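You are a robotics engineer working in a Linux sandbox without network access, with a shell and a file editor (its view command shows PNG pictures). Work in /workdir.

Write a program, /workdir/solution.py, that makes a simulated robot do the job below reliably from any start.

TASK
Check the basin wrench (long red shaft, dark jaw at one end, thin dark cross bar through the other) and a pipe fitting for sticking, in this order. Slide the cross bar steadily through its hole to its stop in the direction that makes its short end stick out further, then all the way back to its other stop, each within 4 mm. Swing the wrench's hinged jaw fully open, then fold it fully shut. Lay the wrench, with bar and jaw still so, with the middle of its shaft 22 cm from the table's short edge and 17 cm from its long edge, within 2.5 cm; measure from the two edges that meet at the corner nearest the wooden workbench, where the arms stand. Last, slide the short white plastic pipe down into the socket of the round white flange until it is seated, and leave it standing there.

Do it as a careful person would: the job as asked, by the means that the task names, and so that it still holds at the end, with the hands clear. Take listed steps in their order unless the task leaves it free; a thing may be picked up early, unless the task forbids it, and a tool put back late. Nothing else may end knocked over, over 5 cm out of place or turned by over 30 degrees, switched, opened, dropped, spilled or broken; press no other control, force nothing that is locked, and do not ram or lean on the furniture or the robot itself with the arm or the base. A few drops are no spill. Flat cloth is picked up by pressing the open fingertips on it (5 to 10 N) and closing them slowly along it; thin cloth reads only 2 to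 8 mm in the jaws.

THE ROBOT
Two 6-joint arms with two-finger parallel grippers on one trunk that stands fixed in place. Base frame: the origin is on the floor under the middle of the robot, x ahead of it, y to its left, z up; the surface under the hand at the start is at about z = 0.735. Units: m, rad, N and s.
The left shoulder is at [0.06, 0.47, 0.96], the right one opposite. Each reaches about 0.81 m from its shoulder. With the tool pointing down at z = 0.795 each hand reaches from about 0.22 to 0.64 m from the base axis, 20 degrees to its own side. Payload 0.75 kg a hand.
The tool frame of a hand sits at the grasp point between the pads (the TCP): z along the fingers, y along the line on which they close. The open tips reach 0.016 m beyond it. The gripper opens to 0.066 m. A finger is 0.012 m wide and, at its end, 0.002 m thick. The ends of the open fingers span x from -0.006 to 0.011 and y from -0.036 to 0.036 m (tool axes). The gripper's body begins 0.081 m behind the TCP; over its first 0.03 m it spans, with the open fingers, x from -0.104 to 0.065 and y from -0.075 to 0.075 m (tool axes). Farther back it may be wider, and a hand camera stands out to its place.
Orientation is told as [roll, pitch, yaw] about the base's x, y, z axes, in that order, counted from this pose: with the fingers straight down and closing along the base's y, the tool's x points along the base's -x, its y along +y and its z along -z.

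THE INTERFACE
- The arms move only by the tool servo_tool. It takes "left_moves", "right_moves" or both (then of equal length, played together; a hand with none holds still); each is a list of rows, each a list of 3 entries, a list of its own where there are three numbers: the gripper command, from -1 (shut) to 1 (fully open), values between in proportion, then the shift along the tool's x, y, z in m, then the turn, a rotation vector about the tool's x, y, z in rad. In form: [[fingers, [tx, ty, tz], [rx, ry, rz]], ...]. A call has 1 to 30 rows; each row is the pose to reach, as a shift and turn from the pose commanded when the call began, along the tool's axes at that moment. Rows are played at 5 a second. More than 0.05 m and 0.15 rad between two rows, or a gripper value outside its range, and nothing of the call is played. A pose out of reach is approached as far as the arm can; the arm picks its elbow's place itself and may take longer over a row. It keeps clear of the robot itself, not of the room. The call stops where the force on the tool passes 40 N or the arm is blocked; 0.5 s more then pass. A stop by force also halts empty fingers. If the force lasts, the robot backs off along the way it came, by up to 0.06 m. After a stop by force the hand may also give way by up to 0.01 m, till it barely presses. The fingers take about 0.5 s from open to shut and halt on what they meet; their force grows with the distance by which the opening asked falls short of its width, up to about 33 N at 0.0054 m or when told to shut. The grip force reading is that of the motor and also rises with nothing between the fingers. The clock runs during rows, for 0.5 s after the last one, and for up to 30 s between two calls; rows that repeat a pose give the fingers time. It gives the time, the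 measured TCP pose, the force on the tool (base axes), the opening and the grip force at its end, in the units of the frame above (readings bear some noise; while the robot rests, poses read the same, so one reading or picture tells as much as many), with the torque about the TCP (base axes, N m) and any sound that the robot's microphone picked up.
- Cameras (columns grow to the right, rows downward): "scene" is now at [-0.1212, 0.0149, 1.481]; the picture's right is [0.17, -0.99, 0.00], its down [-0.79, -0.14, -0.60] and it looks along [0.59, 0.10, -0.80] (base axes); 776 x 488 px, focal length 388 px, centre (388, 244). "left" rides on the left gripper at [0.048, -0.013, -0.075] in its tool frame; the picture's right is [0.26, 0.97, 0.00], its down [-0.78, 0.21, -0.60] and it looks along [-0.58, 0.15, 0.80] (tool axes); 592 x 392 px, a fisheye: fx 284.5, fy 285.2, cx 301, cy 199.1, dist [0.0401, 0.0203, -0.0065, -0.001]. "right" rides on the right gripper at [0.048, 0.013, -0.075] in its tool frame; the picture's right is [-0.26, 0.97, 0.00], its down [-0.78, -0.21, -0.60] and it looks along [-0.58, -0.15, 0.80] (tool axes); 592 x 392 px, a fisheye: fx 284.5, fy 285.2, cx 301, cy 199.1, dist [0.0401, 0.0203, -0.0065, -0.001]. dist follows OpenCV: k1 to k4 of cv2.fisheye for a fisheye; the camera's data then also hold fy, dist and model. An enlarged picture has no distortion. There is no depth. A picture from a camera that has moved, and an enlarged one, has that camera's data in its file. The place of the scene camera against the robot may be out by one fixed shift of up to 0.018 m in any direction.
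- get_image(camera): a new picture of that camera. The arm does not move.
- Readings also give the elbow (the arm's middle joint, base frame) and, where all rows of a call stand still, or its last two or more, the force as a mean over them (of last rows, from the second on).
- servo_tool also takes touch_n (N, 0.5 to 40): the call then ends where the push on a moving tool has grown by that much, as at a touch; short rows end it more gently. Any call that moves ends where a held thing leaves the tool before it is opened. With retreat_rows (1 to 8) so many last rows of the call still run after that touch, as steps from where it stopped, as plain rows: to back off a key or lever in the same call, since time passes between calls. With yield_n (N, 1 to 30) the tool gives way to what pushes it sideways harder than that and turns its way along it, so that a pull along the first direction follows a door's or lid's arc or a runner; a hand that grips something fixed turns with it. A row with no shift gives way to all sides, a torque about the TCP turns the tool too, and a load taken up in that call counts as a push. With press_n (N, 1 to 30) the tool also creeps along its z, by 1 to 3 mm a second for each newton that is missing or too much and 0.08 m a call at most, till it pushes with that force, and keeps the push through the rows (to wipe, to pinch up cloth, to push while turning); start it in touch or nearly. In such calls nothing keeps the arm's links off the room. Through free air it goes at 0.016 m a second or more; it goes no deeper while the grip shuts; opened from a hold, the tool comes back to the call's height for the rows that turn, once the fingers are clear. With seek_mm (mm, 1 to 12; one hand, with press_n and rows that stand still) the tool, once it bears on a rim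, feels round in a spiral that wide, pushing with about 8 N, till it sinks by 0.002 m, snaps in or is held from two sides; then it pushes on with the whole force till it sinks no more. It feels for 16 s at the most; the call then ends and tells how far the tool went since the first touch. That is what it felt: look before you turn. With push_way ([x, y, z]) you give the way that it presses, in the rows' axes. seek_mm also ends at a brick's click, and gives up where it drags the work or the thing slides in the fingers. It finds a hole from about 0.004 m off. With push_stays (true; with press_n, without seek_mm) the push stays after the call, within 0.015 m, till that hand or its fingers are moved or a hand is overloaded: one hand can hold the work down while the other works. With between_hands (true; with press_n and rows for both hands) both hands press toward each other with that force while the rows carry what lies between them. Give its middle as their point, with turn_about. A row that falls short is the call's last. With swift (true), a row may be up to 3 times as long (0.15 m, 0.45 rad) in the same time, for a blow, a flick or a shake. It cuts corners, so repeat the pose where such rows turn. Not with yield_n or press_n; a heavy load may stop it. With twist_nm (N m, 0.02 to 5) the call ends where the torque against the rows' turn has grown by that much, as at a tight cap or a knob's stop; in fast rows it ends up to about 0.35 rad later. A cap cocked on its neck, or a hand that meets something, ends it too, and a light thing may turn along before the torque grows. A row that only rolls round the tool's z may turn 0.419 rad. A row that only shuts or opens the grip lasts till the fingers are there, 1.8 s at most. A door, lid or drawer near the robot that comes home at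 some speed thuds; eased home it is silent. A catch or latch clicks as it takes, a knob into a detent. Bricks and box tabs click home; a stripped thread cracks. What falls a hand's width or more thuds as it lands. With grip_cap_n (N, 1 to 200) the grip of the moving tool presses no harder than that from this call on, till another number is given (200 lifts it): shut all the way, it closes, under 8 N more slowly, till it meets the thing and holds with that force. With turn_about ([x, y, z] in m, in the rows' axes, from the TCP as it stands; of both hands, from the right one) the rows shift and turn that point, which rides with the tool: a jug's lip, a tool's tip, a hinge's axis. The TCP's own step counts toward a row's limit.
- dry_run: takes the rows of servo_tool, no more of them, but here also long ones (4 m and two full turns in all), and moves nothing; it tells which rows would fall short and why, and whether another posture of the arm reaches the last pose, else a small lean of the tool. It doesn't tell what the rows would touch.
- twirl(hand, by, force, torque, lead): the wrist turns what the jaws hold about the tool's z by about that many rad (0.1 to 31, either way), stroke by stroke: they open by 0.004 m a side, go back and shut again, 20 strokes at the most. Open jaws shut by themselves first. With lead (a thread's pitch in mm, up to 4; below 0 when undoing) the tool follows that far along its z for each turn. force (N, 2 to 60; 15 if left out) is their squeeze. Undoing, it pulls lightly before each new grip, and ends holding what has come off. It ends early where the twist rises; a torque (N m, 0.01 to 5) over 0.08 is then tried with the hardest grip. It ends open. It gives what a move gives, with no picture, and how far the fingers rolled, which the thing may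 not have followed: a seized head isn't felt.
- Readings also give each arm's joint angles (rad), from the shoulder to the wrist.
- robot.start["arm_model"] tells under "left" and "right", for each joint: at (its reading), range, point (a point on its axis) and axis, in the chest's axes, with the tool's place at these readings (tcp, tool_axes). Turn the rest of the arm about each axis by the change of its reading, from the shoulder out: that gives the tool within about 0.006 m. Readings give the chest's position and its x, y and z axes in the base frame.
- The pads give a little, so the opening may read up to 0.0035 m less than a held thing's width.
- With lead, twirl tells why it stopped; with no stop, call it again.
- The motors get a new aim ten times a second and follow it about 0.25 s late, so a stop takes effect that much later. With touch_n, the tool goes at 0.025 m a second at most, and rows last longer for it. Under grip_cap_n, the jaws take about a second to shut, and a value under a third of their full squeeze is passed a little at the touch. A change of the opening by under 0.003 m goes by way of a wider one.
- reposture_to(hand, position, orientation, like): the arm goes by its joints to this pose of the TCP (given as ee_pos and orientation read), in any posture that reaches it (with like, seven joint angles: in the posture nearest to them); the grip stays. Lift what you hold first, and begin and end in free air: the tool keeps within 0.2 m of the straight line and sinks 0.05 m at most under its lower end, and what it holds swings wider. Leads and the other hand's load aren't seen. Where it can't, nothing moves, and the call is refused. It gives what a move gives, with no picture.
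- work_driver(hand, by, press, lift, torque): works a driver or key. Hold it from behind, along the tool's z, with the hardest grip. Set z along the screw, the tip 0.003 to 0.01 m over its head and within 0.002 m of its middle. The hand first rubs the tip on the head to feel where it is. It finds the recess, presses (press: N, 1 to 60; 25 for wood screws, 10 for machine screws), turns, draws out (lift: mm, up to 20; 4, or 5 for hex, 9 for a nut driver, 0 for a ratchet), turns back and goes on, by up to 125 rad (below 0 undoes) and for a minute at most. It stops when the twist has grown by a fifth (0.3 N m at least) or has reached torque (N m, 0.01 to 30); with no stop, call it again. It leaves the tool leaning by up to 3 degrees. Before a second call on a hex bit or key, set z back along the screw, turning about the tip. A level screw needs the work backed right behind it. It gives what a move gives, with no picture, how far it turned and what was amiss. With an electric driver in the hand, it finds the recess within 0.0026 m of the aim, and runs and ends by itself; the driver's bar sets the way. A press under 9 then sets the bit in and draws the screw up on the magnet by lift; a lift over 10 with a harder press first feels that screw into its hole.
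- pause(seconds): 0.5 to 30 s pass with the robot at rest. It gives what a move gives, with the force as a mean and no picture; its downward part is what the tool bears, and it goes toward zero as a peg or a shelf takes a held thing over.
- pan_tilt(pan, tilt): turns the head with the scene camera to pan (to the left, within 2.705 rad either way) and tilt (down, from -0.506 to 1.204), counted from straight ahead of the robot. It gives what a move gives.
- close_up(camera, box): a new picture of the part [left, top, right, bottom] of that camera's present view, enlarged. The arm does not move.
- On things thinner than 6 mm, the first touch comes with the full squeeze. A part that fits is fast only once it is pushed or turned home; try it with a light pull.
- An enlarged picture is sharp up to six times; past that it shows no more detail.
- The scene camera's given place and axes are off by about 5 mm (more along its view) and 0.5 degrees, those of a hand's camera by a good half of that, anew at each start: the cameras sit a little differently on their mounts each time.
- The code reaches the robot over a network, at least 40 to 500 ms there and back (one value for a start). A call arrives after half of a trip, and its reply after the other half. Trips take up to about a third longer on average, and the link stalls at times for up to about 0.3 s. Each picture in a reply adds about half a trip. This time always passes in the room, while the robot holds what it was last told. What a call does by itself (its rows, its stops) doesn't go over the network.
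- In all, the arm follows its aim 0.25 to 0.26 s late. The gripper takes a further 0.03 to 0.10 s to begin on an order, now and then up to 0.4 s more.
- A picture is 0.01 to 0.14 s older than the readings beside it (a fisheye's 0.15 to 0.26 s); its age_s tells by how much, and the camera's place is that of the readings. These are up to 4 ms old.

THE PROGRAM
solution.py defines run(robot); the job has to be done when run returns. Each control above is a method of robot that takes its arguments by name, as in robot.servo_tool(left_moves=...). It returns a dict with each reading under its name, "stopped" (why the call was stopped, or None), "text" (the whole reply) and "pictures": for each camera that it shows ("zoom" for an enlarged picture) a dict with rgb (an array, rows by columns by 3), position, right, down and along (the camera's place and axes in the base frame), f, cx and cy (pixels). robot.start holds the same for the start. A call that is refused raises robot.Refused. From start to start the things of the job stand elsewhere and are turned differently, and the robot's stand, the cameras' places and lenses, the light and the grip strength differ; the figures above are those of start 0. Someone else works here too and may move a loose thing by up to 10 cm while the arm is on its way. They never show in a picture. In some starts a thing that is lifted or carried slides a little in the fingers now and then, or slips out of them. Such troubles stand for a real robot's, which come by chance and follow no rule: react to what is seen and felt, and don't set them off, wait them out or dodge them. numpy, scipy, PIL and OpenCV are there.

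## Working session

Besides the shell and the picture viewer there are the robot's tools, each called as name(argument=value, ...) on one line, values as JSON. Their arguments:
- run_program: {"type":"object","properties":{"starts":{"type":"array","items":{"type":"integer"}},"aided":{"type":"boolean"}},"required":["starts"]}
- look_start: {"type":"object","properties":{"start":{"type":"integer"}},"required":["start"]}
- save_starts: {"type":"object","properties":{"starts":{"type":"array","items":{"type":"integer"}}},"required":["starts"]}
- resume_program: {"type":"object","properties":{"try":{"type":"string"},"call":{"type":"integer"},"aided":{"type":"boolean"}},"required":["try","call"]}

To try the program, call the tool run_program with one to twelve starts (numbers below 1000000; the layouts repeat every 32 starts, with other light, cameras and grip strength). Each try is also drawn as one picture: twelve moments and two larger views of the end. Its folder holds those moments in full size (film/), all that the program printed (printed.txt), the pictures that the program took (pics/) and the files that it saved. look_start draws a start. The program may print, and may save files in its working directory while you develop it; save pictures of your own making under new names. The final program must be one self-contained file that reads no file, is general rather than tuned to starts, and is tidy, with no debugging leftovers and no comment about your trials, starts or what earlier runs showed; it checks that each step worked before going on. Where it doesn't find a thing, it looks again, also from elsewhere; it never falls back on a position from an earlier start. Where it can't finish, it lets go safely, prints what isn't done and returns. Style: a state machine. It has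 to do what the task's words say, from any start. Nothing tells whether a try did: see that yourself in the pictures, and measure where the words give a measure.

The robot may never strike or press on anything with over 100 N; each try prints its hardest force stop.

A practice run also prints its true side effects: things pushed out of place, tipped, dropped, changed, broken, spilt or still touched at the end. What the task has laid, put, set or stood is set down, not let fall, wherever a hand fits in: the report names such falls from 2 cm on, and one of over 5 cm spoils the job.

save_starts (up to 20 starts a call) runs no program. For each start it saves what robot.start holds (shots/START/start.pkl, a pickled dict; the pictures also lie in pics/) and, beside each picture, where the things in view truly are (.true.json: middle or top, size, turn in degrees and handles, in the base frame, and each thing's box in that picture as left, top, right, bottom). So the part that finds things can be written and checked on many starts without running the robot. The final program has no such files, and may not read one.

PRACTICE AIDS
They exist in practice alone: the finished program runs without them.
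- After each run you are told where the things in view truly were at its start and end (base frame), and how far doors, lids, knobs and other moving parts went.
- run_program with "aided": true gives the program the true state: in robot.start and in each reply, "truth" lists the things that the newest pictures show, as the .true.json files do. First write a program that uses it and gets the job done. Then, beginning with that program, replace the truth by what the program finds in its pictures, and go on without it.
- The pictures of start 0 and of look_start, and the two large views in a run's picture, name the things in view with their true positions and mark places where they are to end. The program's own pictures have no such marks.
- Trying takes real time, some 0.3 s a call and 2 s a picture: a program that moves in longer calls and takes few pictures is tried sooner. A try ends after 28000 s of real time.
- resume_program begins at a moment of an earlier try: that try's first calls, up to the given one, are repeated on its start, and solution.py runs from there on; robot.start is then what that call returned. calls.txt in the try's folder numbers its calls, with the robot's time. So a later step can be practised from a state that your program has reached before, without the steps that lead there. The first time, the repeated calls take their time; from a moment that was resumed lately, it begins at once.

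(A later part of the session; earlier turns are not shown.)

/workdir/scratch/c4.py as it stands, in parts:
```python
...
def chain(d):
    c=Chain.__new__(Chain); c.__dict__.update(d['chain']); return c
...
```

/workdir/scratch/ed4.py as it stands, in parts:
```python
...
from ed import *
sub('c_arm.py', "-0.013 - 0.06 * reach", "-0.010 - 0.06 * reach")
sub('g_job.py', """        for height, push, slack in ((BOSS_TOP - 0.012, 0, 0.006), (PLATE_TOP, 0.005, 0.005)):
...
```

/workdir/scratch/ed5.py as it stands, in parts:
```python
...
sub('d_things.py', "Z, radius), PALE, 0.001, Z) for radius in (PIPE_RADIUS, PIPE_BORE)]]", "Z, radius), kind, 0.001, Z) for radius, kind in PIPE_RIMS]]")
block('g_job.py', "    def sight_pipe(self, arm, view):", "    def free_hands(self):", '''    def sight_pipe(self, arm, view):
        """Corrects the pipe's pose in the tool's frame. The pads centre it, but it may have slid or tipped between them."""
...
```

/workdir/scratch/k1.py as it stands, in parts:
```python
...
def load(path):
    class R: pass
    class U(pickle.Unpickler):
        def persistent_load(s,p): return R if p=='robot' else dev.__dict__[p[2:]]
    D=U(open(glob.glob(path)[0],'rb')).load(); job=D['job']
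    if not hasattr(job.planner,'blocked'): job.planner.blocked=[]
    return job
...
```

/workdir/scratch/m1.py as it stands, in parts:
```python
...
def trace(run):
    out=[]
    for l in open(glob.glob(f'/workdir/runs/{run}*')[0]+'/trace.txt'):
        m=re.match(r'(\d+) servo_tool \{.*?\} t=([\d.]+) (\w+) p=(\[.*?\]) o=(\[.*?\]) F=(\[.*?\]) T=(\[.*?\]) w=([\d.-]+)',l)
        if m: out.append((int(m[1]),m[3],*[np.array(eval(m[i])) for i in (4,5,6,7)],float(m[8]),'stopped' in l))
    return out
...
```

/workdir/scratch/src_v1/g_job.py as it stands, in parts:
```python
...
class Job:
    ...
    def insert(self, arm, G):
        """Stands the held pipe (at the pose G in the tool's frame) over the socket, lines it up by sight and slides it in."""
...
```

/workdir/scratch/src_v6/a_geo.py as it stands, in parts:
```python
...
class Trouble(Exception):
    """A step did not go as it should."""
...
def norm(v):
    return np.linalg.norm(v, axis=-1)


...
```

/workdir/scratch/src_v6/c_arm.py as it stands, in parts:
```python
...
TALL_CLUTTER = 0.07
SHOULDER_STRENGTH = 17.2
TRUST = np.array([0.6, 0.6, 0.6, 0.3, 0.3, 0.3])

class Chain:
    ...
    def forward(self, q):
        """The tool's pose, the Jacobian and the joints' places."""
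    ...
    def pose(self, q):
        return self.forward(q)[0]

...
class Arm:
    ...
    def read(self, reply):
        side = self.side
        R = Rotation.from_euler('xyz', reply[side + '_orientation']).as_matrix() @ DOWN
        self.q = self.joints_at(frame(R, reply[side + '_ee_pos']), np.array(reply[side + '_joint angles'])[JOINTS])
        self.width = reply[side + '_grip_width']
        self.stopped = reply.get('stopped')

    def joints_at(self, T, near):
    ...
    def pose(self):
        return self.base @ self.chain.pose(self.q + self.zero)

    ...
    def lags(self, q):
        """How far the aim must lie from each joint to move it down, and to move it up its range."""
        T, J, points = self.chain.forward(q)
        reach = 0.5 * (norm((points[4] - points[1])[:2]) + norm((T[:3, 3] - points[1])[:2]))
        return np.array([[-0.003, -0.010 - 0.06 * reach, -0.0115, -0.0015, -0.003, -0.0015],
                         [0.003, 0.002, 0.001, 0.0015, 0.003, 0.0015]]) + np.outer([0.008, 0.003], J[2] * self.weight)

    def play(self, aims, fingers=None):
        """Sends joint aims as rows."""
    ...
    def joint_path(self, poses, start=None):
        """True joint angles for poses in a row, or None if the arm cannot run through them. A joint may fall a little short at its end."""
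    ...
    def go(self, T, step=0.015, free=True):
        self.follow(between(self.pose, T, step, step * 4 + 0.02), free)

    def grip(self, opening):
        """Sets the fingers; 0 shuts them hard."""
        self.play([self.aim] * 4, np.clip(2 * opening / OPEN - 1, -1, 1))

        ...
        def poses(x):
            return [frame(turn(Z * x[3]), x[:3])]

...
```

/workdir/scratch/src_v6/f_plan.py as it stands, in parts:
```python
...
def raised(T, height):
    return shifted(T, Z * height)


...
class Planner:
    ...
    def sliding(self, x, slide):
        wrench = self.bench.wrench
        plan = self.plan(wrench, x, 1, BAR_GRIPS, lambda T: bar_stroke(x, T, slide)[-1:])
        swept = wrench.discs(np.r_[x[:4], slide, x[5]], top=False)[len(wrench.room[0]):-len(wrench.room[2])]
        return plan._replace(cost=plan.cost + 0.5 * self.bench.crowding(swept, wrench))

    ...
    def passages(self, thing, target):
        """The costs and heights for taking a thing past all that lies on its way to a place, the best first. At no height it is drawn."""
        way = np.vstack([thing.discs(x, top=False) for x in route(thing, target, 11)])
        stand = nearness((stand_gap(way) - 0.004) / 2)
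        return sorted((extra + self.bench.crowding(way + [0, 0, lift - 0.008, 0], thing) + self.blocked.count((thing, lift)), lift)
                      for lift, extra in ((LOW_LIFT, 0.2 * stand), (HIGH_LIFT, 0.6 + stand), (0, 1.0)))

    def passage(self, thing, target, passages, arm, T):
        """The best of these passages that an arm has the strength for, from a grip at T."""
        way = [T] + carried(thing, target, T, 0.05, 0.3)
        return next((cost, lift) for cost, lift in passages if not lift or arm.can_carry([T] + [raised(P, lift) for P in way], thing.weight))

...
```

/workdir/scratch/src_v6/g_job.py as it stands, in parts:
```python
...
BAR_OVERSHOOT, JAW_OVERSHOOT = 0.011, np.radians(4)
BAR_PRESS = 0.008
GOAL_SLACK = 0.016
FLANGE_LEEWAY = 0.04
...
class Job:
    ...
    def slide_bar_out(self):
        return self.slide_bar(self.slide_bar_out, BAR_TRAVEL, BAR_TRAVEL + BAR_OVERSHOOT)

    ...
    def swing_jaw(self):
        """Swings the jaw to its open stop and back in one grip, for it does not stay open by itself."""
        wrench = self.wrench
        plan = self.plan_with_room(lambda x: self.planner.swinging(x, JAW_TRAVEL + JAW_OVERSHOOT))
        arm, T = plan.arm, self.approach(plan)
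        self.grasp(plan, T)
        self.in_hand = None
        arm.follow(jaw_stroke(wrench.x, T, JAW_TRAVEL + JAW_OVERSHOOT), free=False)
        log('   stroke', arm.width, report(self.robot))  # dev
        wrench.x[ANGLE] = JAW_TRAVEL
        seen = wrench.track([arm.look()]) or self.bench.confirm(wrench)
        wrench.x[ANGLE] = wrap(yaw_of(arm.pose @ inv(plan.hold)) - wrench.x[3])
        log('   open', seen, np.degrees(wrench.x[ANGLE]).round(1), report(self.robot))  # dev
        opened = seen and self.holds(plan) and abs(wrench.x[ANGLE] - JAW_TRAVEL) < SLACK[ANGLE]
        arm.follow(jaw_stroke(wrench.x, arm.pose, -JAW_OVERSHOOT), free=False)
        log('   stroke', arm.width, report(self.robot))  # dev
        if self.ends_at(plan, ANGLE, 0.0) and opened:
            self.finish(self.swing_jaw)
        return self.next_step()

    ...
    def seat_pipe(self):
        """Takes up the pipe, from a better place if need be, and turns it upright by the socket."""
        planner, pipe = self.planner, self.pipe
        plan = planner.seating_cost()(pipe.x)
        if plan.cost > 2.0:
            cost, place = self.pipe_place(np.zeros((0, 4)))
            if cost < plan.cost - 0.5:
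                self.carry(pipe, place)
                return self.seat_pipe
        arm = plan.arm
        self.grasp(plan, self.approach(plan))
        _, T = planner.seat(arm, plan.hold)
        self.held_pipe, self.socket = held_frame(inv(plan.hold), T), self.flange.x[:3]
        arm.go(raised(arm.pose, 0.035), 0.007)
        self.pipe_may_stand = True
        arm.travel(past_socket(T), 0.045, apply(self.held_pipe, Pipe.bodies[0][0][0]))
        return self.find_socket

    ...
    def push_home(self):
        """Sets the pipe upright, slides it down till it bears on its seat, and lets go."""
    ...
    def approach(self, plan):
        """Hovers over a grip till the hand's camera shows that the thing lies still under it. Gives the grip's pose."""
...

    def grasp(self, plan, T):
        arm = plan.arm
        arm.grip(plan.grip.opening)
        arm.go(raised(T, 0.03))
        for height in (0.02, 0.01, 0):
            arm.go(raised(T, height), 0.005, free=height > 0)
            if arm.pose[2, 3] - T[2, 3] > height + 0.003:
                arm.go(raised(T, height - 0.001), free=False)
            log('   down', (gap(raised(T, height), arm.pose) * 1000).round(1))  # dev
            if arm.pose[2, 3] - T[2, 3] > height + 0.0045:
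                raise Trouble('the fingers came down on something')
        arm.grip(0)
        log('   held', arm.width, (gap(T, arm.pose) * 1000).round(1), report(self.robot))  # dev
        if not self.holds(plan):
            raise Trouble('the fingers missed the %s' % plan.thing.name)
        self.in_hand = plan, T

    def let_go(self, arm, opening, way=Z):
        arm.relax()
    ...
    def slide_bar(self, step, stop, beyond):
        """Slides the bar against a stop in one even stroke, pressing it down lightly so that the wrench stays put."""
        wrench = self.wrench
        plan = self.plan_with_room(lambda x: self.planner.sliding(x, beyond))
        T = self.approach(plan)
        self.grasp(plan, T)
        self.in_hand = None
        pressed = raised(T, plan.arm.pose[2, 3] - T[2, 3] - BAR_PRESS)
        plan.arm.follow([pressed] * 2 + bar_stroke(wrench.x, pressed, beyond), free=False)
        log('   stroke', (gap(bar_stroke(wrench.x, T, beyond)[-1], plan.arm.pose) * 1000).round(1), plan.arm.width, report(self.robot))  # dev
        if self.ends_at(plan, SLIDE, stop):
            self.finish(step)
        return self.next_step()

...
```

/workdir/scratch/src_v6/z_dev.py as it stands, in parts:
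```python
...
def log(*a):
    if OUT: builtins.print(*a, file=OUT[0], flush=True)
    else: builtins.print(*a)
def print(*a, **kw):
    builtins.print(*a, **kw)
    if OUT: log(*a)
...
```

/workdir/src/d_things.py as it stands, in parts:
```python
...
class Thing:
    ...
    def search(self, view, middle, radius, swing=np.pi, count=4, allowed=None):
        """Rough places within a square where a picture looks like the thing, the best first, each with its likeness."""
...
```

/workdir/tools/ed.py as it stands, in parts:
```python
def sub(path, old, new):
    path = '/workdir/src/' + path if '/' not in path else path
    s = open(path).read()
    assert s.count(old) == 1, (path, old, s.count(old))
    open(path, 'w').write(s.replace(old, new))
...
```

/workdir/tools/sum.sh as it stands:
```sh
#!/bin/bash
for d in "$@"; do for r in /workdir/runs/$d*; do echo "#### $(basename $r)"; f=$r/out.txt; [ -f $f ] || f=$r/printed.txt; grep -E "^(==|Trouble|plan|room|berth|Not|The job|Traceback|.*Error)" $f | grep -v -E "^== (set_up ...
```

```bash
cd /workdir; tools/sum.sh 045_start74; grep -n "stopped in" runs/045_start92/trace.txt | cut -c1-330
```

```text
#### 045_start74
== survey W 433,149,745 y46 t1 | 0.008 | 0.2 | P 300,-55,746 y-35 t0 | F 451,-3,751 y16 t0
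== slide_bar_out W 433,149,745 y46 t1 | 0.008 | 0.2 | P 300,-55,746 y-35 t0 | F 451,-3,751 y16 t0
plan basin wrench 1 0.38 left [  54.   46.   79.   -3.   47. -162.]
== slide_bar_back W 437,143,745 y49 t0 | 0.03 | 0.5 | P 300,-55,746 y-35 t0 | F 451,-3,751 y16 t0
plan basin wrench 1 0.26 left [  54.   52.   67.   -3.   53. -160.]
== swing_jaw W 435,147,745 y48 t0 | 0.0001 | -0.0 | P 300,-55,746 y-35 t0 | F 451,-3,751 y16 t0
plan basin wrench 2 0.39 left [ 24.  48.  75.   5.  46. -22.]
== lay_wrench W 434,145,745 y47 t0 | 0.0001 | 0.0 | P 300,-55,746 y-35 t0 | F 451,-3,751 y16 t0
berth 2.49 [ 0. -4.] 12.0
plan flange 0 0.38 right [ 45.  52.  70.  36.  40. -70.]
plan basin wrench 0 0.61 left [ 48.  47.  79. -17.  57. -76.]
== check_wrench W 407,34,745 y12 t0 | 0.0005 | -0.0 | P 300,-55,746 y-35 t0 | F 436,-26,751 y16 t0
== survey W 407,34,745 y12 t0 | 0.0005 | -0.0 | P 300,-55,746 y-35 t0 | F 483,-101,751 y16 t0
== seat_pipe W 407,34,745 y12 t0 | 0.0005 | -0.0 | P 300,-55,746 y-35 t0 | F 483,-101,751 y16 t0
plan white pipe 0 0.48 right [  47.   46.   86.   37.   59. -121.]
== find_socket W 407,34,745 y12 t0 | 0.0005 | -0.0 | P 498,-97,841 y-6 t90 | F 483,-101,751 y16 t0
== enter_socket W 407,34,745 y12 t0 | 0.0005 | -0.0 | P 497,-98,840 y-3 t90 | F 483,-101,751 y16 t0
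== push_home W 407,34,745 y12 t0 | 0.0005 | -0.0 | P 495,-99,816 y10 t75 | F 482,-101,751 y17 t0
== check_all W 407,34,745 y12 t0 | 0.0005 | -0.0 | P 483,-99,796 y94 t90 | F 483,-98,751 y17 t0
The job is done.
42:42 servo_tool {} t=107.7 left p=[0.3067, 0.4139, 0.7529] o=[-0.039, 0.187, -1.229] F=[-4.4, 0.2, 1.7] T=[-0.27, -0.52, -0.11] w=0.0088 g=33.4 stops so far: 1, the hardest at 43 N | stopped in row 3 (left hand): the force on the tool passed its limit at 43 N (the readings are from after the stop); the commanded pose is now the
62:62 servo_tool {} t=137.5 left p=[0.3077, 0.4198, 0.7538] o=[0.037, -0.183, 1.907] F=[-3.5, -1.0, 2.4] T=[-0.15, -0.42, -0.07] w=0.0089 g=33.0 stops so far: 2, the hardest at 43 N | stopped in row 7 (left hand): the force on the tool passed its limit at 40 N (the readings are from after the stop); the commanded pose is now the
83:83 servo_tool {} t=171.4 left p=[0.3157, 0.4046, 0.7545] o=[-0.103, -0.188, -1.216] F=[-2.3, -3.2, -0.2] T=[0.13, -0.49, 0.06] w=0.0089 g=33.2 stops so far: 3, the hardest at 45 N | stopped in row 3 (left hand): the force on the tool passed its limit at 45 N (the readings are from after the stop); the commanded pose is now th
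103:103 servo_tool {} t=203.6 left p=[0.315, 0.4113, 0.7534] o=[0.094, 0.181, 1.916] F=[-1.6, -2.1, -1.0] T=[0.14, -0.43, 0.11] w=0.0118 g=0.0 stops so far: 4, the hardest at 45 N | stopped in row 1 (left hand): the force on the tool passed its limit at 40 N (the readings are from after the stop); the commanded pose is now the m
123:123 servo_tool {} t=236.3 left p=[0.3143, 0.4151, 0.7527] o=[-0.042, 0.178, -1.223] F=[-4.9, 0.8, 2.2] T=[-0.27, -0.58, -0.13] w=0.009 g=33.6 stops so far: 5, the hardest at 45 N | stopped in row 3 (left hand): the force on the tool passed its limit at 40 N (the readings are from after the stop); the commanded pose is now th
143:143 servo_tool {} t=267.0 left p=[0.3144, 0.4224, 0.7538] o=[0.042, -0.183, 1.918] F=[-3.7, 1.2, 2.5] T=[-0.38, -0.52, -0.12] w=0.009 g=33.1 stops so far: 6, the hardest at 45 N | stopped in row 3 (left hand): the force on the tool passed its limit at 40 N (the readings are from after the stop); the commanded pose is now the
178:178 servo_tool {} t=322.8 left p=[0.3275, 0.3828, 0.7522] o=[-0.073, 0.016, -1.18] F=[0.1, -1.1, 2.9] T=[-0.32, -0.35, 0.01] w=0.0092 g=33.2 stops so far: 7, the hardest at 45 N | stopped in row 3 (left hand): the force on the tool passed its limit at 42 N (the readings are from after the stop); the commanded pose is now the
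```

```bash
cd /workdir; sed -n '35,44p;96,104p;157,166p' runs/045_start92/trace.txt | cut -c1-190; python3 - <<'E'
import re,glob
import numpy as np
out=[]
for f in glob.glob('/workdir/runs/04[45]*/trace.txt'):
    L=open(f).read().split('\n')
    m=[]
    for l in L:
        g=re.search(r'p=(\[.*?\]) o=(\[.*?\]) F=(\[.*?\])',l)
        if g and 'servo' in l: m.append((np.linalg.norm(eval(g.group(3))),l[:110]))
    m.sort(reverse=True)
    print(f.split('/')[3],[round(a) for a,_ in m[:5]],m[0][1])
E
```

```text
35 close_up {'camera': 'left', 'box': [60, 0, 540, 330]} t=None 0.80 times; it has an f, cx and cy of its own
36 servo_tool {} t=100.0 left p=[0.3065, 0.4074, 0.8093] o=[-0.054, 0.168, -1.237] F=[0.5, -0.6, 5.6] T=[0.02, 0.12, -0.03] w=0.0298 g=0.2 
37 servo_tool {} t=101.2 left p=[0.3055, 0.4124, 0.7834] o=[-0.05, 0.175, -1.232] F=[4.4, -2.8, 8.1] T=[0.16, 0.42, 0.08] w=0.0298 g=0.3 
38 servo_tool {} t=102.6 left p=[0.3071, 0.4119, 0.7717] o=[-0.054, 0.176, -1.234] F=[-6.5, 1.3, 5.5] T=[0.23, 0.39, 0.08] w=0.0298 g=0.1 
39 servo_tool {} t=103.8 left p=[0.307, 0.4121, 0.7627] o=[-0.051, 0.175, -1.236] F=[5.2, -2.2, 7.9] T=[0.16, 0.43, 0.09] w=0.0298 g=0.0 
40 servo_tool {} t=105.0 left p=[0.3063, 0.4142, 0.7532] o=[-0.044, 0.183, -1.226] F=[2.8, 1.1, 17.2] T=[0.18, 0.14, 0.12] w=0.0295 g=0.0 
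41 servo_tool {} t=106.6 left p=[0.3067, 0.414, 0.7531] o=[-0.04, 0.182, -1.228] F=[1.2, 1.0, 14.4] T=[0.06, 0.16, 0.1] w=0.0088 g=33.3 
42 servo_tool {} t=107.7 left p=[0.3067, 0.4139, 0.7529] o=[-0.039, 0.187, -1.229] F=[-4.4, 0.2, 1.7] T=[-0.27, -0.52, -0.11] w=0.0088 g=33.4 stops so far: 1, the hardest at 43 N | stopped i
43 servo_tool {} t=108.6 left p=[0.3066, 0.4137, 0.7528] o=[-0.039, 0.185, -1.229] F=[-3.6, 0.0, -8.0] T=[-0.24, -0.5, -0.11] w=0.0088 g=33.7 stops so far: 1, the hardest at 43 N
44 servo_tool {} t=110.2 left p=[0.3074, 0.4141, 0.7528] o=[-0.035, 0.185, -1.229] F=[4.0, -1.8, -6.7] T=[0.17, 0.39, 0.1] w=0.0298 g=0.0 stops so far: 1, the hardest at 43 N
96 servo_tool {} t=195.2 left p=[0.3193, 0.4077, 0.8112] o=[0.101, 0.178, 1.915] F=[4.7, 1.2, 7.0] T=[-0.04, 0.43, -0.21] w=0.0657 g=0.1 stops so far: 3, the hardest at 45 N
97 close_up {'camera': 'left', 'box': [60, 0, 540, 330]} t=None 0.80 times; it has an f, cx and cy of its own
98 servo_tool {} t=197.5 left p=[0.3177, 0.4075, 0.8098] o=[0.107, 0.176, 1.918] F=[0.6, 1.5, 3.8] T=[-0.02, 0.01, -0.03] w=0.03 g=0.0 stops so far: 3, the hardest at 45 N
99 servo_tool {} t=198.7 left p=[0.3156, 0.4123, 0.7853] o=[0.107, 0.176, 1.923] F=[3.9, -0.5, 6.6] T=[-0.05, 0.44, -0.13] w=0.03 g=0.0 stops so far: 3, the hardest at 45 N
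100 servo_tool {} t=200.1 left p=[0.3146, 0.4122, 0.7738] o=[0.113, 0.173, 1.929] F=[4.5, -1.2, 6.9] T=[-0.11, 0.45, -0.15] w=0.03 g=0.1 stops so far: 3, the hardest at 45 N
101 servo_tool {} t=201.6 left p=[0.3132, 0.4135, 0.762] o=[0.113, 0.175, 1.93] F=[5.6, -0.4, 7.0] T=[-0.14, 0.44, -0.09] w=0.03 g=0.0 stops so far: 3, the hardest at 45 N
102 servo_tool {} t=202.7 left p=[0.3155, 0.412, 0.7536] o=[0.1, 0.182, 1.918] F=[-3.8, 4.6, 16.4] T=[-0.08, 0.59, -0.17] w=0.0305 g=1.8 stops so far: 3, the hardest at 45 N
103 servo_tool {} t=203.6 left p=[0.315, 0.4113, 0.7534] o=[0.094, 0.181, 1.916] F=[-1.6, -2.1, -1.0] T=[0.14, -0.43, 0.11] w=0.0118 g=0.0 stops so far: 4, the hardest at 45 N | stopped in r
104 servo_tool {} t=204.7 left p=[0.3142, 0.4124, 0.7537] o=[0.103, 0.178, 1.915] F=[-4.8, 0.0, -7.8] T=[0.08, -0.28, -0.1] w=0.0091 g=32.9 stops so far: 4, the hardest at 45 N
157 close_up {'camera': 'left', 'box': [60, 0, 540, 330]} t=None 0.80 times; it has an f, cx and cy of its own
158 servo_tool {} t=291.4 left p=[0.3184, 0.4064, 0.812] o=[-0.206, 0.005, -1.232] F=[0.5, 0.4, 5.4] T=[0.03, 0.18, -0.06] w=0.0301 g=0.0 stops so far: 6, the hardest at 45 N
159 servo_tool {} t=292.6 left p=[0.3201, 0.4061, 0.7849] o=[-0.203, 0.003, -1.229] F=[4.1, 0.5, 7.0] T=[0.08, 0.47, -0.11] w=0.0301 g=0.1 stops so far: 6, the hardest at 45 N
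160 servo_tool {} t=293.8 left p=[0.3196, 0.407, 0.776] o=[-0.202, 0.014, -1.225] F=[2.5, -0.3, 6.1] T=[0.03, 0.5, 0.03] w=0.0301 g=0.0 stops so far: 6, the hardest at 45 N
161 servo_tool {} t=295.0 left p=[0.3188, 0.4078, 0.7657] o=[-0.206, 0.017, -1.229] F=[0.0, -0.9, 6.8] T=[0.09, 0.47, -0.05] w=0.0301 g=0.1 stops so far: 6, the hardest at 45 N
162 servo_tool {} t=296.2 left p=[0.3201, 0.4088, 0.7567] o=[-0.199, 0.016, -1.224] F=[1.6, -1.0, 7.3] T=[0.04, 0.44, -0.09] w=0.0301 g=0.1 stops so far: 6, the hardest at 45 N
163 servo_tool {} t=297.8 left p=[0.3198, 0.4087, 0.7562] o=[-0.201, 0.017, -1.222] F=[1.3, -0.4, 7.5] T=[0.1, 0.26, -0.08] w=0.0094 g=33.4 stops so far: 6, the hardest at 45 N
164 servo_tool {} t=303.0 left p=[0.3264, 0.3796, 0.7547] o=[-0.183, 0.018, -1.213] F=[-10.1, 11.4, 24.2] T=[0.24, -0.13, 0.03] w=0.0093 g=33.0 stops so far: 6, the hardest at 45 N
165 servo_tool {} t=304.0 left p=[0.3263, 0.3791, 0.7544] o=[-0.183, 0.021, -1.211] F=[-2.3, 1.4, -4.3] T=[-0.18, -0.52, 0.04] w=0.0093 g=33.1 stops so far: 6, the hardest at 45 N
166 servo_tool {} t=305.6 left p=[0.3223, 0.3777, 0.7559] o=[-0.201, 0.025, -1.215] F=[-4.3, -2.8, 5.5] T=[0.0, -0.14, -0.02] w=0.0286 g=0.1 stops so far: 6, the hardest at 45 N
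045_start72 [29, 27, 25, 22, 22] 110 servo_tool {} t=268.6 left p=[0.3819, 0.0761, 0.7775] o=[-0.056, -0.317, -2.216] F=[17.6, -16.7, -16.4] T=
045_start74 [27, 25, 24, 24, 23] 66 servo_tool {} t=175.2 left p=[0.3956, 0.0275, 0.7502] o=[-0.012, 0.119, 2.456] F=[-15.6, 19.8, 9.6] T=[-0.2
044_start20 [29, 28, 28, 25, 24] 82 servo_tool {} t=203.1 left p=[0.3792, -0.0009, 0.7519] o=[-0.021, 0.168, 2.642] F=[-15.1, 22.1, 11.5] T=[-0
045_start78 [25, 23, 23, 22, 22] 65 servo_tool {} t=163.7 right p=[0.3414, -0.0085, 0.7506] o=[0.03, -0.045, -0.592] F=[10.3, 22.3, -5.2] T=[-0
044_start23 [27, 26, 25, 24, 24] 152 servo_tool {} t=321.0 left p=[0.4429, -0.0752, 0.7775] o=[0.115, -0.616, -1.188] F=[14.3, -20.7, -9.4] T=[
045_start64 [30, 27, 26, 25, 24] 129 servo_tool {} t=290.9 left p=[0.3844, 0.0649, 0.7709] o=[-0.046, 0.254, 0.81] F=[17.2, -17.2, -17.2] T=[-0
044_start19 [28, 27, 26, 25, 25] 195 servo_tool {} t=428.5 right p=[0.5316, 0.0098, 0.8336] o=[0.03, 0.682, -2.644] F=[-17.3, -21.3, 3.3] T=[0.
045_start73 [23, 23, 22, 22, 22] 127 servo_tool {} t=311.3 left p=[0.3862, 0.1303, 0.771] o=[0.003, -0.21, 1.051] F=[10.3, -12.0, -16.6] T=[-0.
045_start76 [27, 23, 23, 22, 22] 65 servo_tool {} t=162.4 left p=[0.3224, 0.0067, 0.7509] o=[0.039, -0.131, -0.66] F=[-12.1, 19.9, 13.1] T=[-0.
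045_start70 [29, 24, 24, 24, 24] 65 servo_tool {} t=184.4 left p=[0.3345, 0.0069, 0.752] o=[0.009, -0.147, -0.623] F=[-12.5, 23.2, 11.0] T=[-0.
044_start26 [26, 25, 22, 22, 22] 82 servo_tool {} t=209.4 left p=[0.4075, 0.0126, 0.7517] o=[-0.019, 0.15, 2.623] F=[-14.9, 19.3, 9.4] T=[-0.2,
044_start21 [31, 28, 27, 26, 24] 81 servo_tool {} t=192.0 right p=[0.3268, -0.0158, 0.7498] o=[0.026, -0.03, -0.67] F=[-7.8, -26.5, 13.2] T=[0.
045_start92 [29, 25, 25, 25, 24] 164 servo_tool {} t=303.0 left p=[0.3264, 0.3796, 0.7547] o=[-0.183, 0.018, -1.213] F=[-10.1, 11.4, 24.2] T=[0
044_start30 [27, 26, 26, 26, 26] 157 servo_tool {} t=342.9 right p=[0.4757, 0.0764, 0.8526] o=[0.115, 0.794, -2.48] F=[-13.3, -23.5, 2.1] T=[0.
045_start69 [27, 26, 25, 25, 24] 100 servo_tool {} t=230.9 right p=[0.5401, -0.1342, 0.8111] o=[0.164, -0.161, -1.276] F=[-20.6, -16.5, 2.9] T=
045_start77 [25, 24, 23, 23, 21] 141 servo_tool {} t=356.6 right p=[0.4372, 0.0617, 0.8194] o=[-0.038, 0.586, -1.803] F=[-15.7, -19.0, 2.3] T=[
044_start27 [28, 26, 25, 23, 22] 79 servo_tool {} t=213.0 right p=[0.3559, -0.0064, 0.7529] o=[0.042, 0.005, -0.605] F=[-8.1, -23.7, 12.0] T=[0
045_start89 [24, 24, 24, 24, 23] 65 servo_tool {} t=184.1 left p=[0.3396, -0.0155, 0.7546] o=[-0.047, -0.19, -0.558] F=[-11.4, 18.4, 10.8] T=[-
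044_start29 [32, 27, 26, 24, 22] 79 servo_tool {} t=172.3 right p=[0.3083, -0.0065, 0.7508] o=[-0.031, -0.041, -0.612] F=[-7.6, -27.6, 14.1] T=
045_start65 [26, 24, 23, 22, 22] 65 servo_tool {} t=174.4 left p=[0.3233, 0.0308, 0.7496] o=[0.051, -0.004, -0.693] F=[-12.1, 20.7, 10.2] T=[-0
```

```bash
cd /workdir; python3 - <<'E'
import re,glob
import numpy as np
for f in sorted(glob.glob('/workdir/runs/04[45]*/trace.txt')):
    R=[]
    for l in open(f).read().split('\n'):
        g=re.search(r'p=(\[.*?\]) o=(\[.*?\]) F=(\[.*?\]) T=\[.*?\] w=(\S+) g=(\S+)',l)
        if g and 'servo' in l: R.append((eval(g.group(1)),eval(g.group(3)),float(g.group(4)),float(g.group(5))))
    out=[]
    for i in range(4,len(R)):
        if R[i][3]>20 and R[i-1][3]<5 and R[i-1][2]>0.02:
            out.append('%d:%s>%d'%(R[i][2]*1000,'/'.join('%d'%round(R[j][1][2]) for j in range(i-3,i)),round(R[i][1][2])))
    print(f.split('/')[3][4:],' '.join(out))
E
```

```text
start19 9:6/6/5>5 9:5/5/5>5 26:6/5/6>6 16:4/4/6>7 16:4/4/5>7 16:5/5/6>10 20:7/7/6>5
start20 16:5/5/6>6 9:5/4/5>5 9:4/6/6>4 26:5/4/5>5 16:3/4/7>7 20:3/5/4>5
start21 9:6/4/5>7 9:4/5/6>5 26:5/5/5>6 19:5/4/6>4 16:5/4/7>9 20:5/5/6>6
start23 9:4/5/6>5 8:5/5/4>4 26:6/6/3>6 16:5/6/8>6 16:5/4/6>8 19:6/7/6>6
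start26 16:5/4/7>9 8:5/6/6>5 9:5/5/4>5 26:6/5/7>8 19:5/5/9>6 16:5/4/5>8 20:6/6/7>5
start27 8:5/4/4>5 9:5/4/4>6 26:4/5/5>4 16:4/6/5>7 17:5/4/7>7 20:8/8/7>5
start29 8:5/6/5>7 8:5/5/4>4 26:6/6/6>5 19:6/5/6>6 16:5/5/6>6 19:5/6/6>4
start30 8:4/5/6>6 9:5/6/5>6 8:5/5/5>6 26:6/5/6>5 16:4/6/4>6 20:7/7/9>8
start64 8:4/5/4>6 9:5/5/5>5 26:6/6/4>8 20:5/5/5>6 16:5/5/5>9 19:5/5/8>5
start65 9:6/5/5>6 8:6/5/6>6 26:5/6/6>6 31:6/5/4>6 16:6/5/6>7 20:5/7/6>6
start69 16:5/6/5>5 8:6/6/5>4 8:6/5/5>6 17:6/5/4>5 26:4/5/6>6 16:5/6/6>9 20:5/6/7>8
start70 8:5/5/5>5 9:4/5/7>6 26:5/5/6>6 17:6/6/6>7 20:7/8/8>6
start72 9:5/5/6>6 9:6/4/5>5 26:6/6/5>8 16:6/6/6>6 20:6/5/5>4
start73 16:6/6/9>5 9:4/3/4>4 9:5/5/5>6 26:5/3/5>7 16:5/4/5>5 19:6/6/6>9
start74 9:5/4/5>6 8:5/5/5>6 26:7/5/6>6 31:6/6/6>7 16:6/6/6>8 19:5/5/7>6
start76 8:6/6/5>6 8:5/5/4>6 26:5/3/5>6 16:5/5/6>7 19:6/5/6>5 20:4/7/5>6
start77 9:5/5/6>7 8:5/4/4>5 26:6/4/6>5 16:5/5/7>8 20:8/11/5>6
start78 9:5/5/5>6 8:4/4/4>6 26:4/5/4>8 31:4/6/6>5 16:5/5/5>6 19:6/6/7>6
start89 9:5/5/5>6 9:6/5/5>5 26:4/5/4>4 16:6/5/5>6 20:7/8/7>7
start92 8:6/8/17>14 9:8/7/8>7 8:8/8/9>10 9:7/7/14>11 9:7/7/9>11 9:6/7/7>8 9:7/7/9>12 9:7/6/7>6 26:6/6/6>7 16:5/6/11>10 20:6/6/13>10
```

```bash
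cd /workdir; python3 - <<'E'
import sys; sys.path.insert(0,'tools')
from ed import *
sub('c_arm.py','''        self.width = reply[side + '_grip_width']
''','''        self.width = reply[side + '_grip_width']
        self.bearing = reply[side + '_force'][2]
''')
sub('c_arm.py','''+ np.outer([0.008, 0.003], J[2] * self.weight)

''','''+ np.outer([0.008, COMPLIANCE], J[2] * self.weight)

    def give(self, force):
        """How far the tool must be sent beyond what it touches to press down with this force."""
        return force * COMPLIANCE * (self.chain.forward(self.q)[1][2] ** 2).sum()

''')
sub('c_arm.py','''SHOULDER_STRENGTH = 17.2
''','''SHOULDER_STRENGTH, COMPLIANCE = 17.2, 0.003
''')
sub('g_job.py','''BAR_PRESS = 0.008
''','''BAR_PRESS, SEAT_PRESS, TOUCH = 9.0, 6.0, 3.5
''')
sub('g_job.py','''    def grasp(self, plan, T):
        arm = plan.arm
        arm.grip(plan.grip.opening)
        arm.go(raised(T, 0.03))
''','''    def grasp(self, plan):
        """Comes down on a grip, eases off the table if the fingertips bear on it, and shuts them. Gives the pose of the grip as taken."""
        arm, T = plan.arm, self.approach(plan)
        arm.grip(plan.grip.opening)
        arm.go(raised(T, 0.03))
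        bearings = []
''')
sub('g_job.py','''        for height in (0.02, 0.01, 0):
            arm.go(raised(T, height), 0.005, free=height > 0)
''','''        for height in (0.02, 0.01, 0):
            bearings.append(arm.bearing)
            arm.go(raised(T, height), 0.005, free=height > 0)
''')
sub('g_job.py','''                raise Trouble('the fingers came down on something')
        arm.grip(0)
''','''                raise Trouble('the fingers came down on something')
        if arm.bearing > np.mean(bearings) + TOUCH:
            log('   touch', bearings, arm.bearing)  # dev
            arm.go(raised(T, arm.pose[2, 3] - T[2, 3] + 0.0015))
        arm.grip(0)
''')
sub('g_job.py','''        self.in_hand = plan, T

    def let_go''','''        self.in_hand = plan, raised(T, arm.pose[2, 3] - T[2, 3])
        return self.in_hand[1]

    def let_go''')
sub('g_job.py','''        arm, T = plan.arm, self.approach(plan)
        self.grasp(plan, T)
        self.in_hand = None
''','''        arm, T = plan.arm, self.grasp(plan)
        self.in_hand = None
''')
sub('g_job.py','''        self.grasp(plan, self.approach(plan))
''','''        self.grasp(plan)
''')
sub('g_job.py','''        T = self.approach(plan)
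        self.grasp(plan, T)
        self.in_hand = None
        pressed = raised(T, plan.arm.pose[2, 3] - T[2, 3] - BAR_PRESS)
''','''        T = self.grasp(plan)
        self.in_hand = None
        pressed = raised(T, -plan.arm.give(BAR_PRESS))
        log('   press', round(plan.arm.give(BAR_PRESS) * 1000, 1))  # dev
''')
sub('g_job.py','''        arm, T = plan.arm, self.approach(plan)
        _, lift = self.planner.passage(thing, target, self.planner.passages(thing, target), arm, T)
        self.grasp(plan, T)
        T = raised(T, arm.pose[2, 3] - T[2, 3])
''','''        arm, T = plan.arm, self.grasp(plan)
        _, lift = self.planner.passage(thing, target, self.planner.passages(thing, target), arm, T)
''')
E
cat > scratch/g1.py <<'E'
import sys; sys.path.insert(0,'tools')
from dev import *
from k1 import load
import glob
for run in ['045_start92','045_start64','045_start69','045_start74','045_start77','045_start73']:
    D=load(sorted(glob.glob('runs/%s/ck_*slide_bar_out.pkl'%run))[0]); job=D['job']
    plan=job.planner.sliding(job.wrench.x,0.04); arm=plan.arm
    T=job.wrench.poses(job.wrench.x)[1]@plan.hold
    arm.q=arm.joint_path([T])[0]-arm.zero
    print(run,arm.side,round(arm.give(9.0)*1000,1), arm.chain.forward(arm.q)[1][2].round(2))
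    D=load(sorted(glob.glob('runs/%s/ck_*push_home.pkl'%run))[0]); job=D['job']; arm=job.in_hand[0].arm
    print('   seat',round(arm.give(6.0)*1000,1), arm.chain.forward(arm.q)[1][2].round(2))
E
tools/build.sh; cat scratch/k1.py | head -20; cd /workdir; python3 scratch/g1.py
```

```text
import sys; sys.path.insert(0,'tools')
import dev
from dev import *
def load(path):
    class R: pass
    class U(pickle.Unpickler):
        def persistent_load(s,p): return R if p=='robot' else dev.__dict__[p[2:]]
    D=U(open(glob.glob(path)[0],'rb')).load(); job=D['job']
    if not hasattr(job.planner,'blocked'): job.planner.blocked=[]
    return job
if __name__=='__main__':
    job=load(sys.argv[1]); p=job.planner
    t=time.time(); c,b=p.berth(job.flange_home); print(c,(b[:2]-job.bench.goal[:2])*1000,np.degrees(b[3]),p.passages(job.wrench,b),time.time()-t)
    for yaw in np.arange(-1.2,1.3,0.2):
        x=np.r_[job.bench.goal[:2],job.wrench.x[2],job.wrench.x[3]+yaw,job.wrench.x[4:]]; d=job.wrench.discs(x,top=False)
        print(round(np.degrees(x[3])),'clut %.1f exp %.1f flange %.1f pipe %.1f'%(job.bench.clutter_gap(d)*1000,job.bench.exposure(d),disc_gap(d,job.flange.discs())*1000,disc_gap(d,job.pipe.discs())*1000),[(round(float(a),2),b) for a,b in p.passages(job.wrench,x)])Traceback (most recent call last):
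  File "/workdir/scratch/g1.py", line 6, in <module>
    D=load(sorted(glob.glob('runs/%s/ck_*slide_bar_out.pkl'%run))[0]); job=D['job']
                                                                           ~^^^^^^^
TypeError: 'Job' object is not subscriptable
```

```bash
cd /workdir; sed -i "s/D=load(\(.*\)); job=D\['job'\]/job=load(\1)/" scratch/g1.py; python3 scratch/g1.py
```

```text
045_start92 left 2.0 [-0.   -0.25 -0.1  -0.01  0.03 -0.  ]
   seat 5.0 [-0.   -0.44 -0.27 -0.07  0.07  0.  ]
045_start64 right 7.8 [ 0.   -0.48 -0.24 -0.01 -0.   -0.  ]
   seat 11.5 [ 0.   -0.68 -0.4  -0.05 -0.09  0.  ]
045_start69 right 5.0 [ 0.   -0.39 -0.19  0.02  0.    0.  ]
   seat 2.9 [ 0.   -0.34 -0.17 -0.08  0.09 -0.  ]
045_start74 left 9.3 [-0.   -0.52 -0.27 -0.01 -0.02 -0.  ]
   seat 7.9 [ 0.   -0.56 -0.34 -0.07  0.01 -0.  ]
045_start77 right 8.3 [ 0.   -0.5  -0.24  0.    0.01  0.  ]
   seat 10.3 [ 0.   -0.65 -0.37  0.05 -0.08 -0.  ]
045_start73 right 8.6 [ 0.   -0.51 -0.24  0.02  0.01 -0.  ]
   seat 9.7 [ 0.   -0.63 -0.37 -0.07 -0.04  0.  ]
```

```bash
cd /workdir; python3 - <<'E'
import sys; sys.path.insert(0,'tools')
from ed import *
sub('g_job.py','''BAR_PRESS, SEAT_PRESS, TOUCH = 9.0, 6.0, 3.5
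''','''BAR_PRESS, TOUCH = 9.0, 3.5
''')
E
tools/build.sh; grep -v "^   \(find\|depth\)" runs/045_start69/out.txt | cut -c1-170 | sed -n 5,75p
```

```text
   track basin wrench [(0.34, 0.69, [-0.0, 0.0, 0.0, 0.0])]
   parts [0.62, 0.6, 0.85] [ 0.1  0.1  0.   0.9  0.3 12.5] slide 8.2 jaw -0.3
   track flange [(0.58, 0.96, [-1.0, -0.0, 0.0, 0.0])]
calibrated right 8 737 True [-0.   -0.02  0.08 -1.49  1.29 -0.89] [ 5.1 -0.5 -1.4] [-0.22  0.26  0.02] 0.15
   track basin wrench [(0.35, 0.69, [0.0, -0.0, 0.0, 0.0])]
   parts [0.63, 0.56, 0.84] [ 0.1  0.1  0.   0.9  0.3 12.6] slide 8.3 jaw -0.6
   track flange [(0.54, 0.97, [0.0, -0.0, 0.0, 0.0])]
lined up right basin wrench [5.6 3.1 1.  3. ]
== survey W 376,-108,745 y1 t0 | 0.008 | 0.2 | P 252,-333,746 y-4 t0 | F 380,-293,751 y-90 t0
   track basin wrench [(0.34, 0.69, [-0.0, -0.0, 0.0, 0.0])]
   parts [0.62, 0.6, 0.85] [ 0.1  0.1  0.   0.9  0.3 12.5] slide 8.2 jaw -0.3
   track flange [(0.55, 0.97, [0.0, 0.0, 0.0, 0.0])]
   track white pipe [(0.36, 0.93, [-0.0, -0.0, 0.0, -0.0])]
== slide_bar_out W 376,-108,745 y1 t0 | 0.008 | 0.2 | P 252,-333,746 y-4 t0 | F 380,-293,751 y-90 t0
room 3.44 0.7 [ 0.40117958 -0.12942038  0.744       0.0199735   0.00820537 -0.00590221]
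plan basin wrench 0 0.0 right [48. 43. 86.  0. 51. 47.]
   track basin wrench [(0.45, 0.71, [-1.0, -0.0, 0.0, -3.0])]
   parts [0.62, 0.89, 0.86] [ 0.1  0.1  0.   1.1  0.3 17.9] slide 8.7 jaw 0.9
   down [-0.6 -0.8 -1.4 -7.2  4.8 -1.5]
   down [-0.4 -1.1 -0.7 -4.   2.1 -1. ]
   down [ 0.4 -1.1 -0.9 -0.8  0.5  1.5]
   held 0.0166 [ 0.3 -0.4 -0.6  2.3  2.6  1.5] W 377,-109,745 y1 t0 | 0.0083 | 0.1 | P 252,-333,746 y-4 t0 | F 380,-293,751 y-90 t0
   lifted 0.018 [ 1.1  1.1 -0.2  3.8 -5.   0.9] W 377,-108,763 y1 t1 | 0.0083 | 0.1 | P 252,-333,746 y-4 t0 | F 380,-293,751 y-90 t0
   carried [ 0.6  0.7  1.1  4.9 -3.2 -4.4] 0.0166 W 397,-128,764 y1 t1 | 0.0083 | 0.1 | P 252,-333,746 y-4 t0 | F 380,-293,751 y-90 t0
   set [ 0.7  0.3 -0.3  4.4 -0.7 -3.6] W 397,-128,745 y1 t0 | 0.0083 | 0.1 | P 252,-333,746 y-4 t0 | F 380,-293,751 y-90 t0
   track basin wrench [(0.39, 0.71, [2.0, -1.0, 0.0, -6.0])]
   parts [0.64, 0.0, 0.86] [ 0.2  0.1  0.   1.1  0.6 18.8] slide 3.2 jaw -1.7
plan basin wrench 1 0.12 right [ 54.  28. 116.   0.  36. 138.]
   track basin wrench [(0.47, 0.78, [-1.0, 1.0, 0.0, 3.0])]
   parts [0.65, 0.89, 0.0] [  0.1   0.1   0.    1.4   0.2 100. ] slide 8.5 jaw -1.7
   down [-0.2 -0.8 -0.1 -0.4  1.3  8.7]
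   down [-1.  -0.4 -0.5 -5.5  4.9  0.1]
   down [ 0.2  0.2 -1.2 -1.5 -1.4 -4.5]
   held 0.0089 [-0.3  0.2 -1.6  1.5 -0.  -6.4] W 398,-128,745 y1 t0 | 0.0081 | 0.7 | P 252,-333,746 y-4 t0 | F 380,-293,751 y-90 t0
   stroke [  1.9   9.4  -2.5  24.1 -14.6  -2.9] 0.0089 W 400,-129,745 y2 t1 | 0.03 | 0.6 | P 252,-333,746 y-4 t0 | F 380,-293,751 y-90 t0
   track basin wrench [(0.44, 0.73, [3.0, -0.0, 0.0, 9.0])]
   parts [0.61, 0.83, 0.0] [  0.1   0.1   0.    1.3   0.2 100. ] slide 30.3 jaw -1.7
== slide_bar_back W 400,-129,745 y2 t0 | 0.03 | 0.6 | P 252,-333,746 y-4 t0 | F 380,-293,751 y-90 t0
plan basin wrench 1 0.02 right [ 52.  27. 120.   0.  34. 134.]
   track basin wrench [(0.33, 0.74, [0.0, -0.0, 0.0, -1.0])]
   parts [0.58, 0.87, 0.0] [  0.1   0.1   0.    1.4   0.2 100. ] slide 30.2 jaw -1.7
   down [-0.1 -0.   1.  -1.8  0.7 -3.6]
   down [-0.5 -0.7 -1.7 -5.6  3.9 -3.1]
   down [ 0.1 -0.2 -0.3 -0.9  0.8 -3.7]
   held 0.0088 [-0.3  0.1 -0.8  3.   3.3 -4.6] W 401,-129,745 y2 t0 | 0.0296 | 0.4 | P 252,-333,746 y-4 t0 | F 380,-293,751 y-90 t0
   stroke [  3.7   0.5  -2.6   4.2 -12.9  -6.9] 0.0089 W 406,-122,747 y-1 t6 | -0.0 | 0.2 | P 252,-333,746 y-4 t0 | F 380,-293,751 y-90 t0
   track basin wrench [(0.29, 0.74, [6.0, 6.0, 0.0, -43.0])]
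   parts [0.61, 0.86, 0.0] [  0.1   0.1   0.    1.4   0.3 100. ] slide -0.7 jaw -1.7
== swing_jaw W 406,-122,746 y-1 t5 | -0.0 | 0.2 | P 252,-333,746 y-4 t0 | F 380,-293,751 y-90 t0
room inf 2.69 [ 0.41118985 -0.16334095  0.744       0.38135047 -0.00066372 -0.02914562]
plan basin wrench 0 0.0 right [44. 44. 83.  0. 53. 46.]
   track basin wrench [(0.44, 0.72, [4.0, -0.0, 0.0, -3.0])]
   parts [0.62, 0.04, 0.32] [ 0.4  0.1  0.   1.2  0.6 42.4] slide 0.6 jaw 28.8
   down [-1.7 -1.4 -1.7 -5.4  4.7 -0.5]
   down [ 0.6  1.9 -0.1  7.5 -3.6 -0.8]
   down [ 1.4  1.2  0.1  3.6 -4.2  0.5]
   held 0.0172 [ 1.5  1.3 -0.   3.6 -4.2  1.5] W 406,-122,746 y-1 t5 | 0.0005 | 0.2 | P 252,-333,746 y-4 t0 | F 380,-293,751 y-90 t0
   lifted 0.046 [ 0.8  0.6 -0.1 -0.7 -1.5  0.6] W 406,-122,764 y-1 t3 | 0.0005 | 0.4 | P 252,-333,746 y-4 t0 | F 380,-293,751 y-90 t0
   carried [-0.6 -0.7 -0.2 -3.4  3.4 -3.3] 0.0171 W 402,-166,792 y22 t3 | 0.0005 | 0.4 | P 252,-333,746 y-4 t0 | F 380,-293,751 y-90 t0
   set [ 1.8  0.8 -0.3  2.9 -3.1  0.9] W 404,-164,746 y22 t2 | 0.0005 | 0.4 | P 252,-333,746 y-4 t0 | F 380,-293,751 y-90 t0
   track basin wrench [(0.46, 0.73, [-2.0, -1.0, 0.0, -5.0])]
   parts [0.64, 0.0, 0.88] [ 0.4  0.2  0.   1.1 10.  23.6] slide 4.0 jaw -0.7
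plan basin wrench 2 1.2 right [ 39.  59.  53. -15.  64. 116.]
   track basin wrench [(0.01, 0.13, [-31.0, -5.0, 0.0, -7.0])]
Trouble: the basin wrench is not where it was
== recover W 329,-186,745 y21 t0 | 0.0005 | 0.4 | P 252,-333,746 y-4 t0 | F 380,-293,751 y-90 t0
== survey W 329,-186,745 y21 t0 | 0.0005 | 0.4 | P 252,-333,746 y-4 t0 | F 380,-293,751 y-90 t0
   track basin wrench [(0.04, 0.26, [-26.0, -4.0, 0.0, -6.0])]
   parts [0.65, 0.83, 0.91] [ 0.2  0.1  0.   1.4  0.4 14.4] slide 0.2 jaw 0.7
   track basin wrench [(0.42, 0.76, [-0.0, 0.0, 0.0, 0.0])]
   parts [0.66, 0.87, 0.89] [ 0.2  0.1  0.   1.2  0.3 12. ] slide 0.3 jaw 0.0
```

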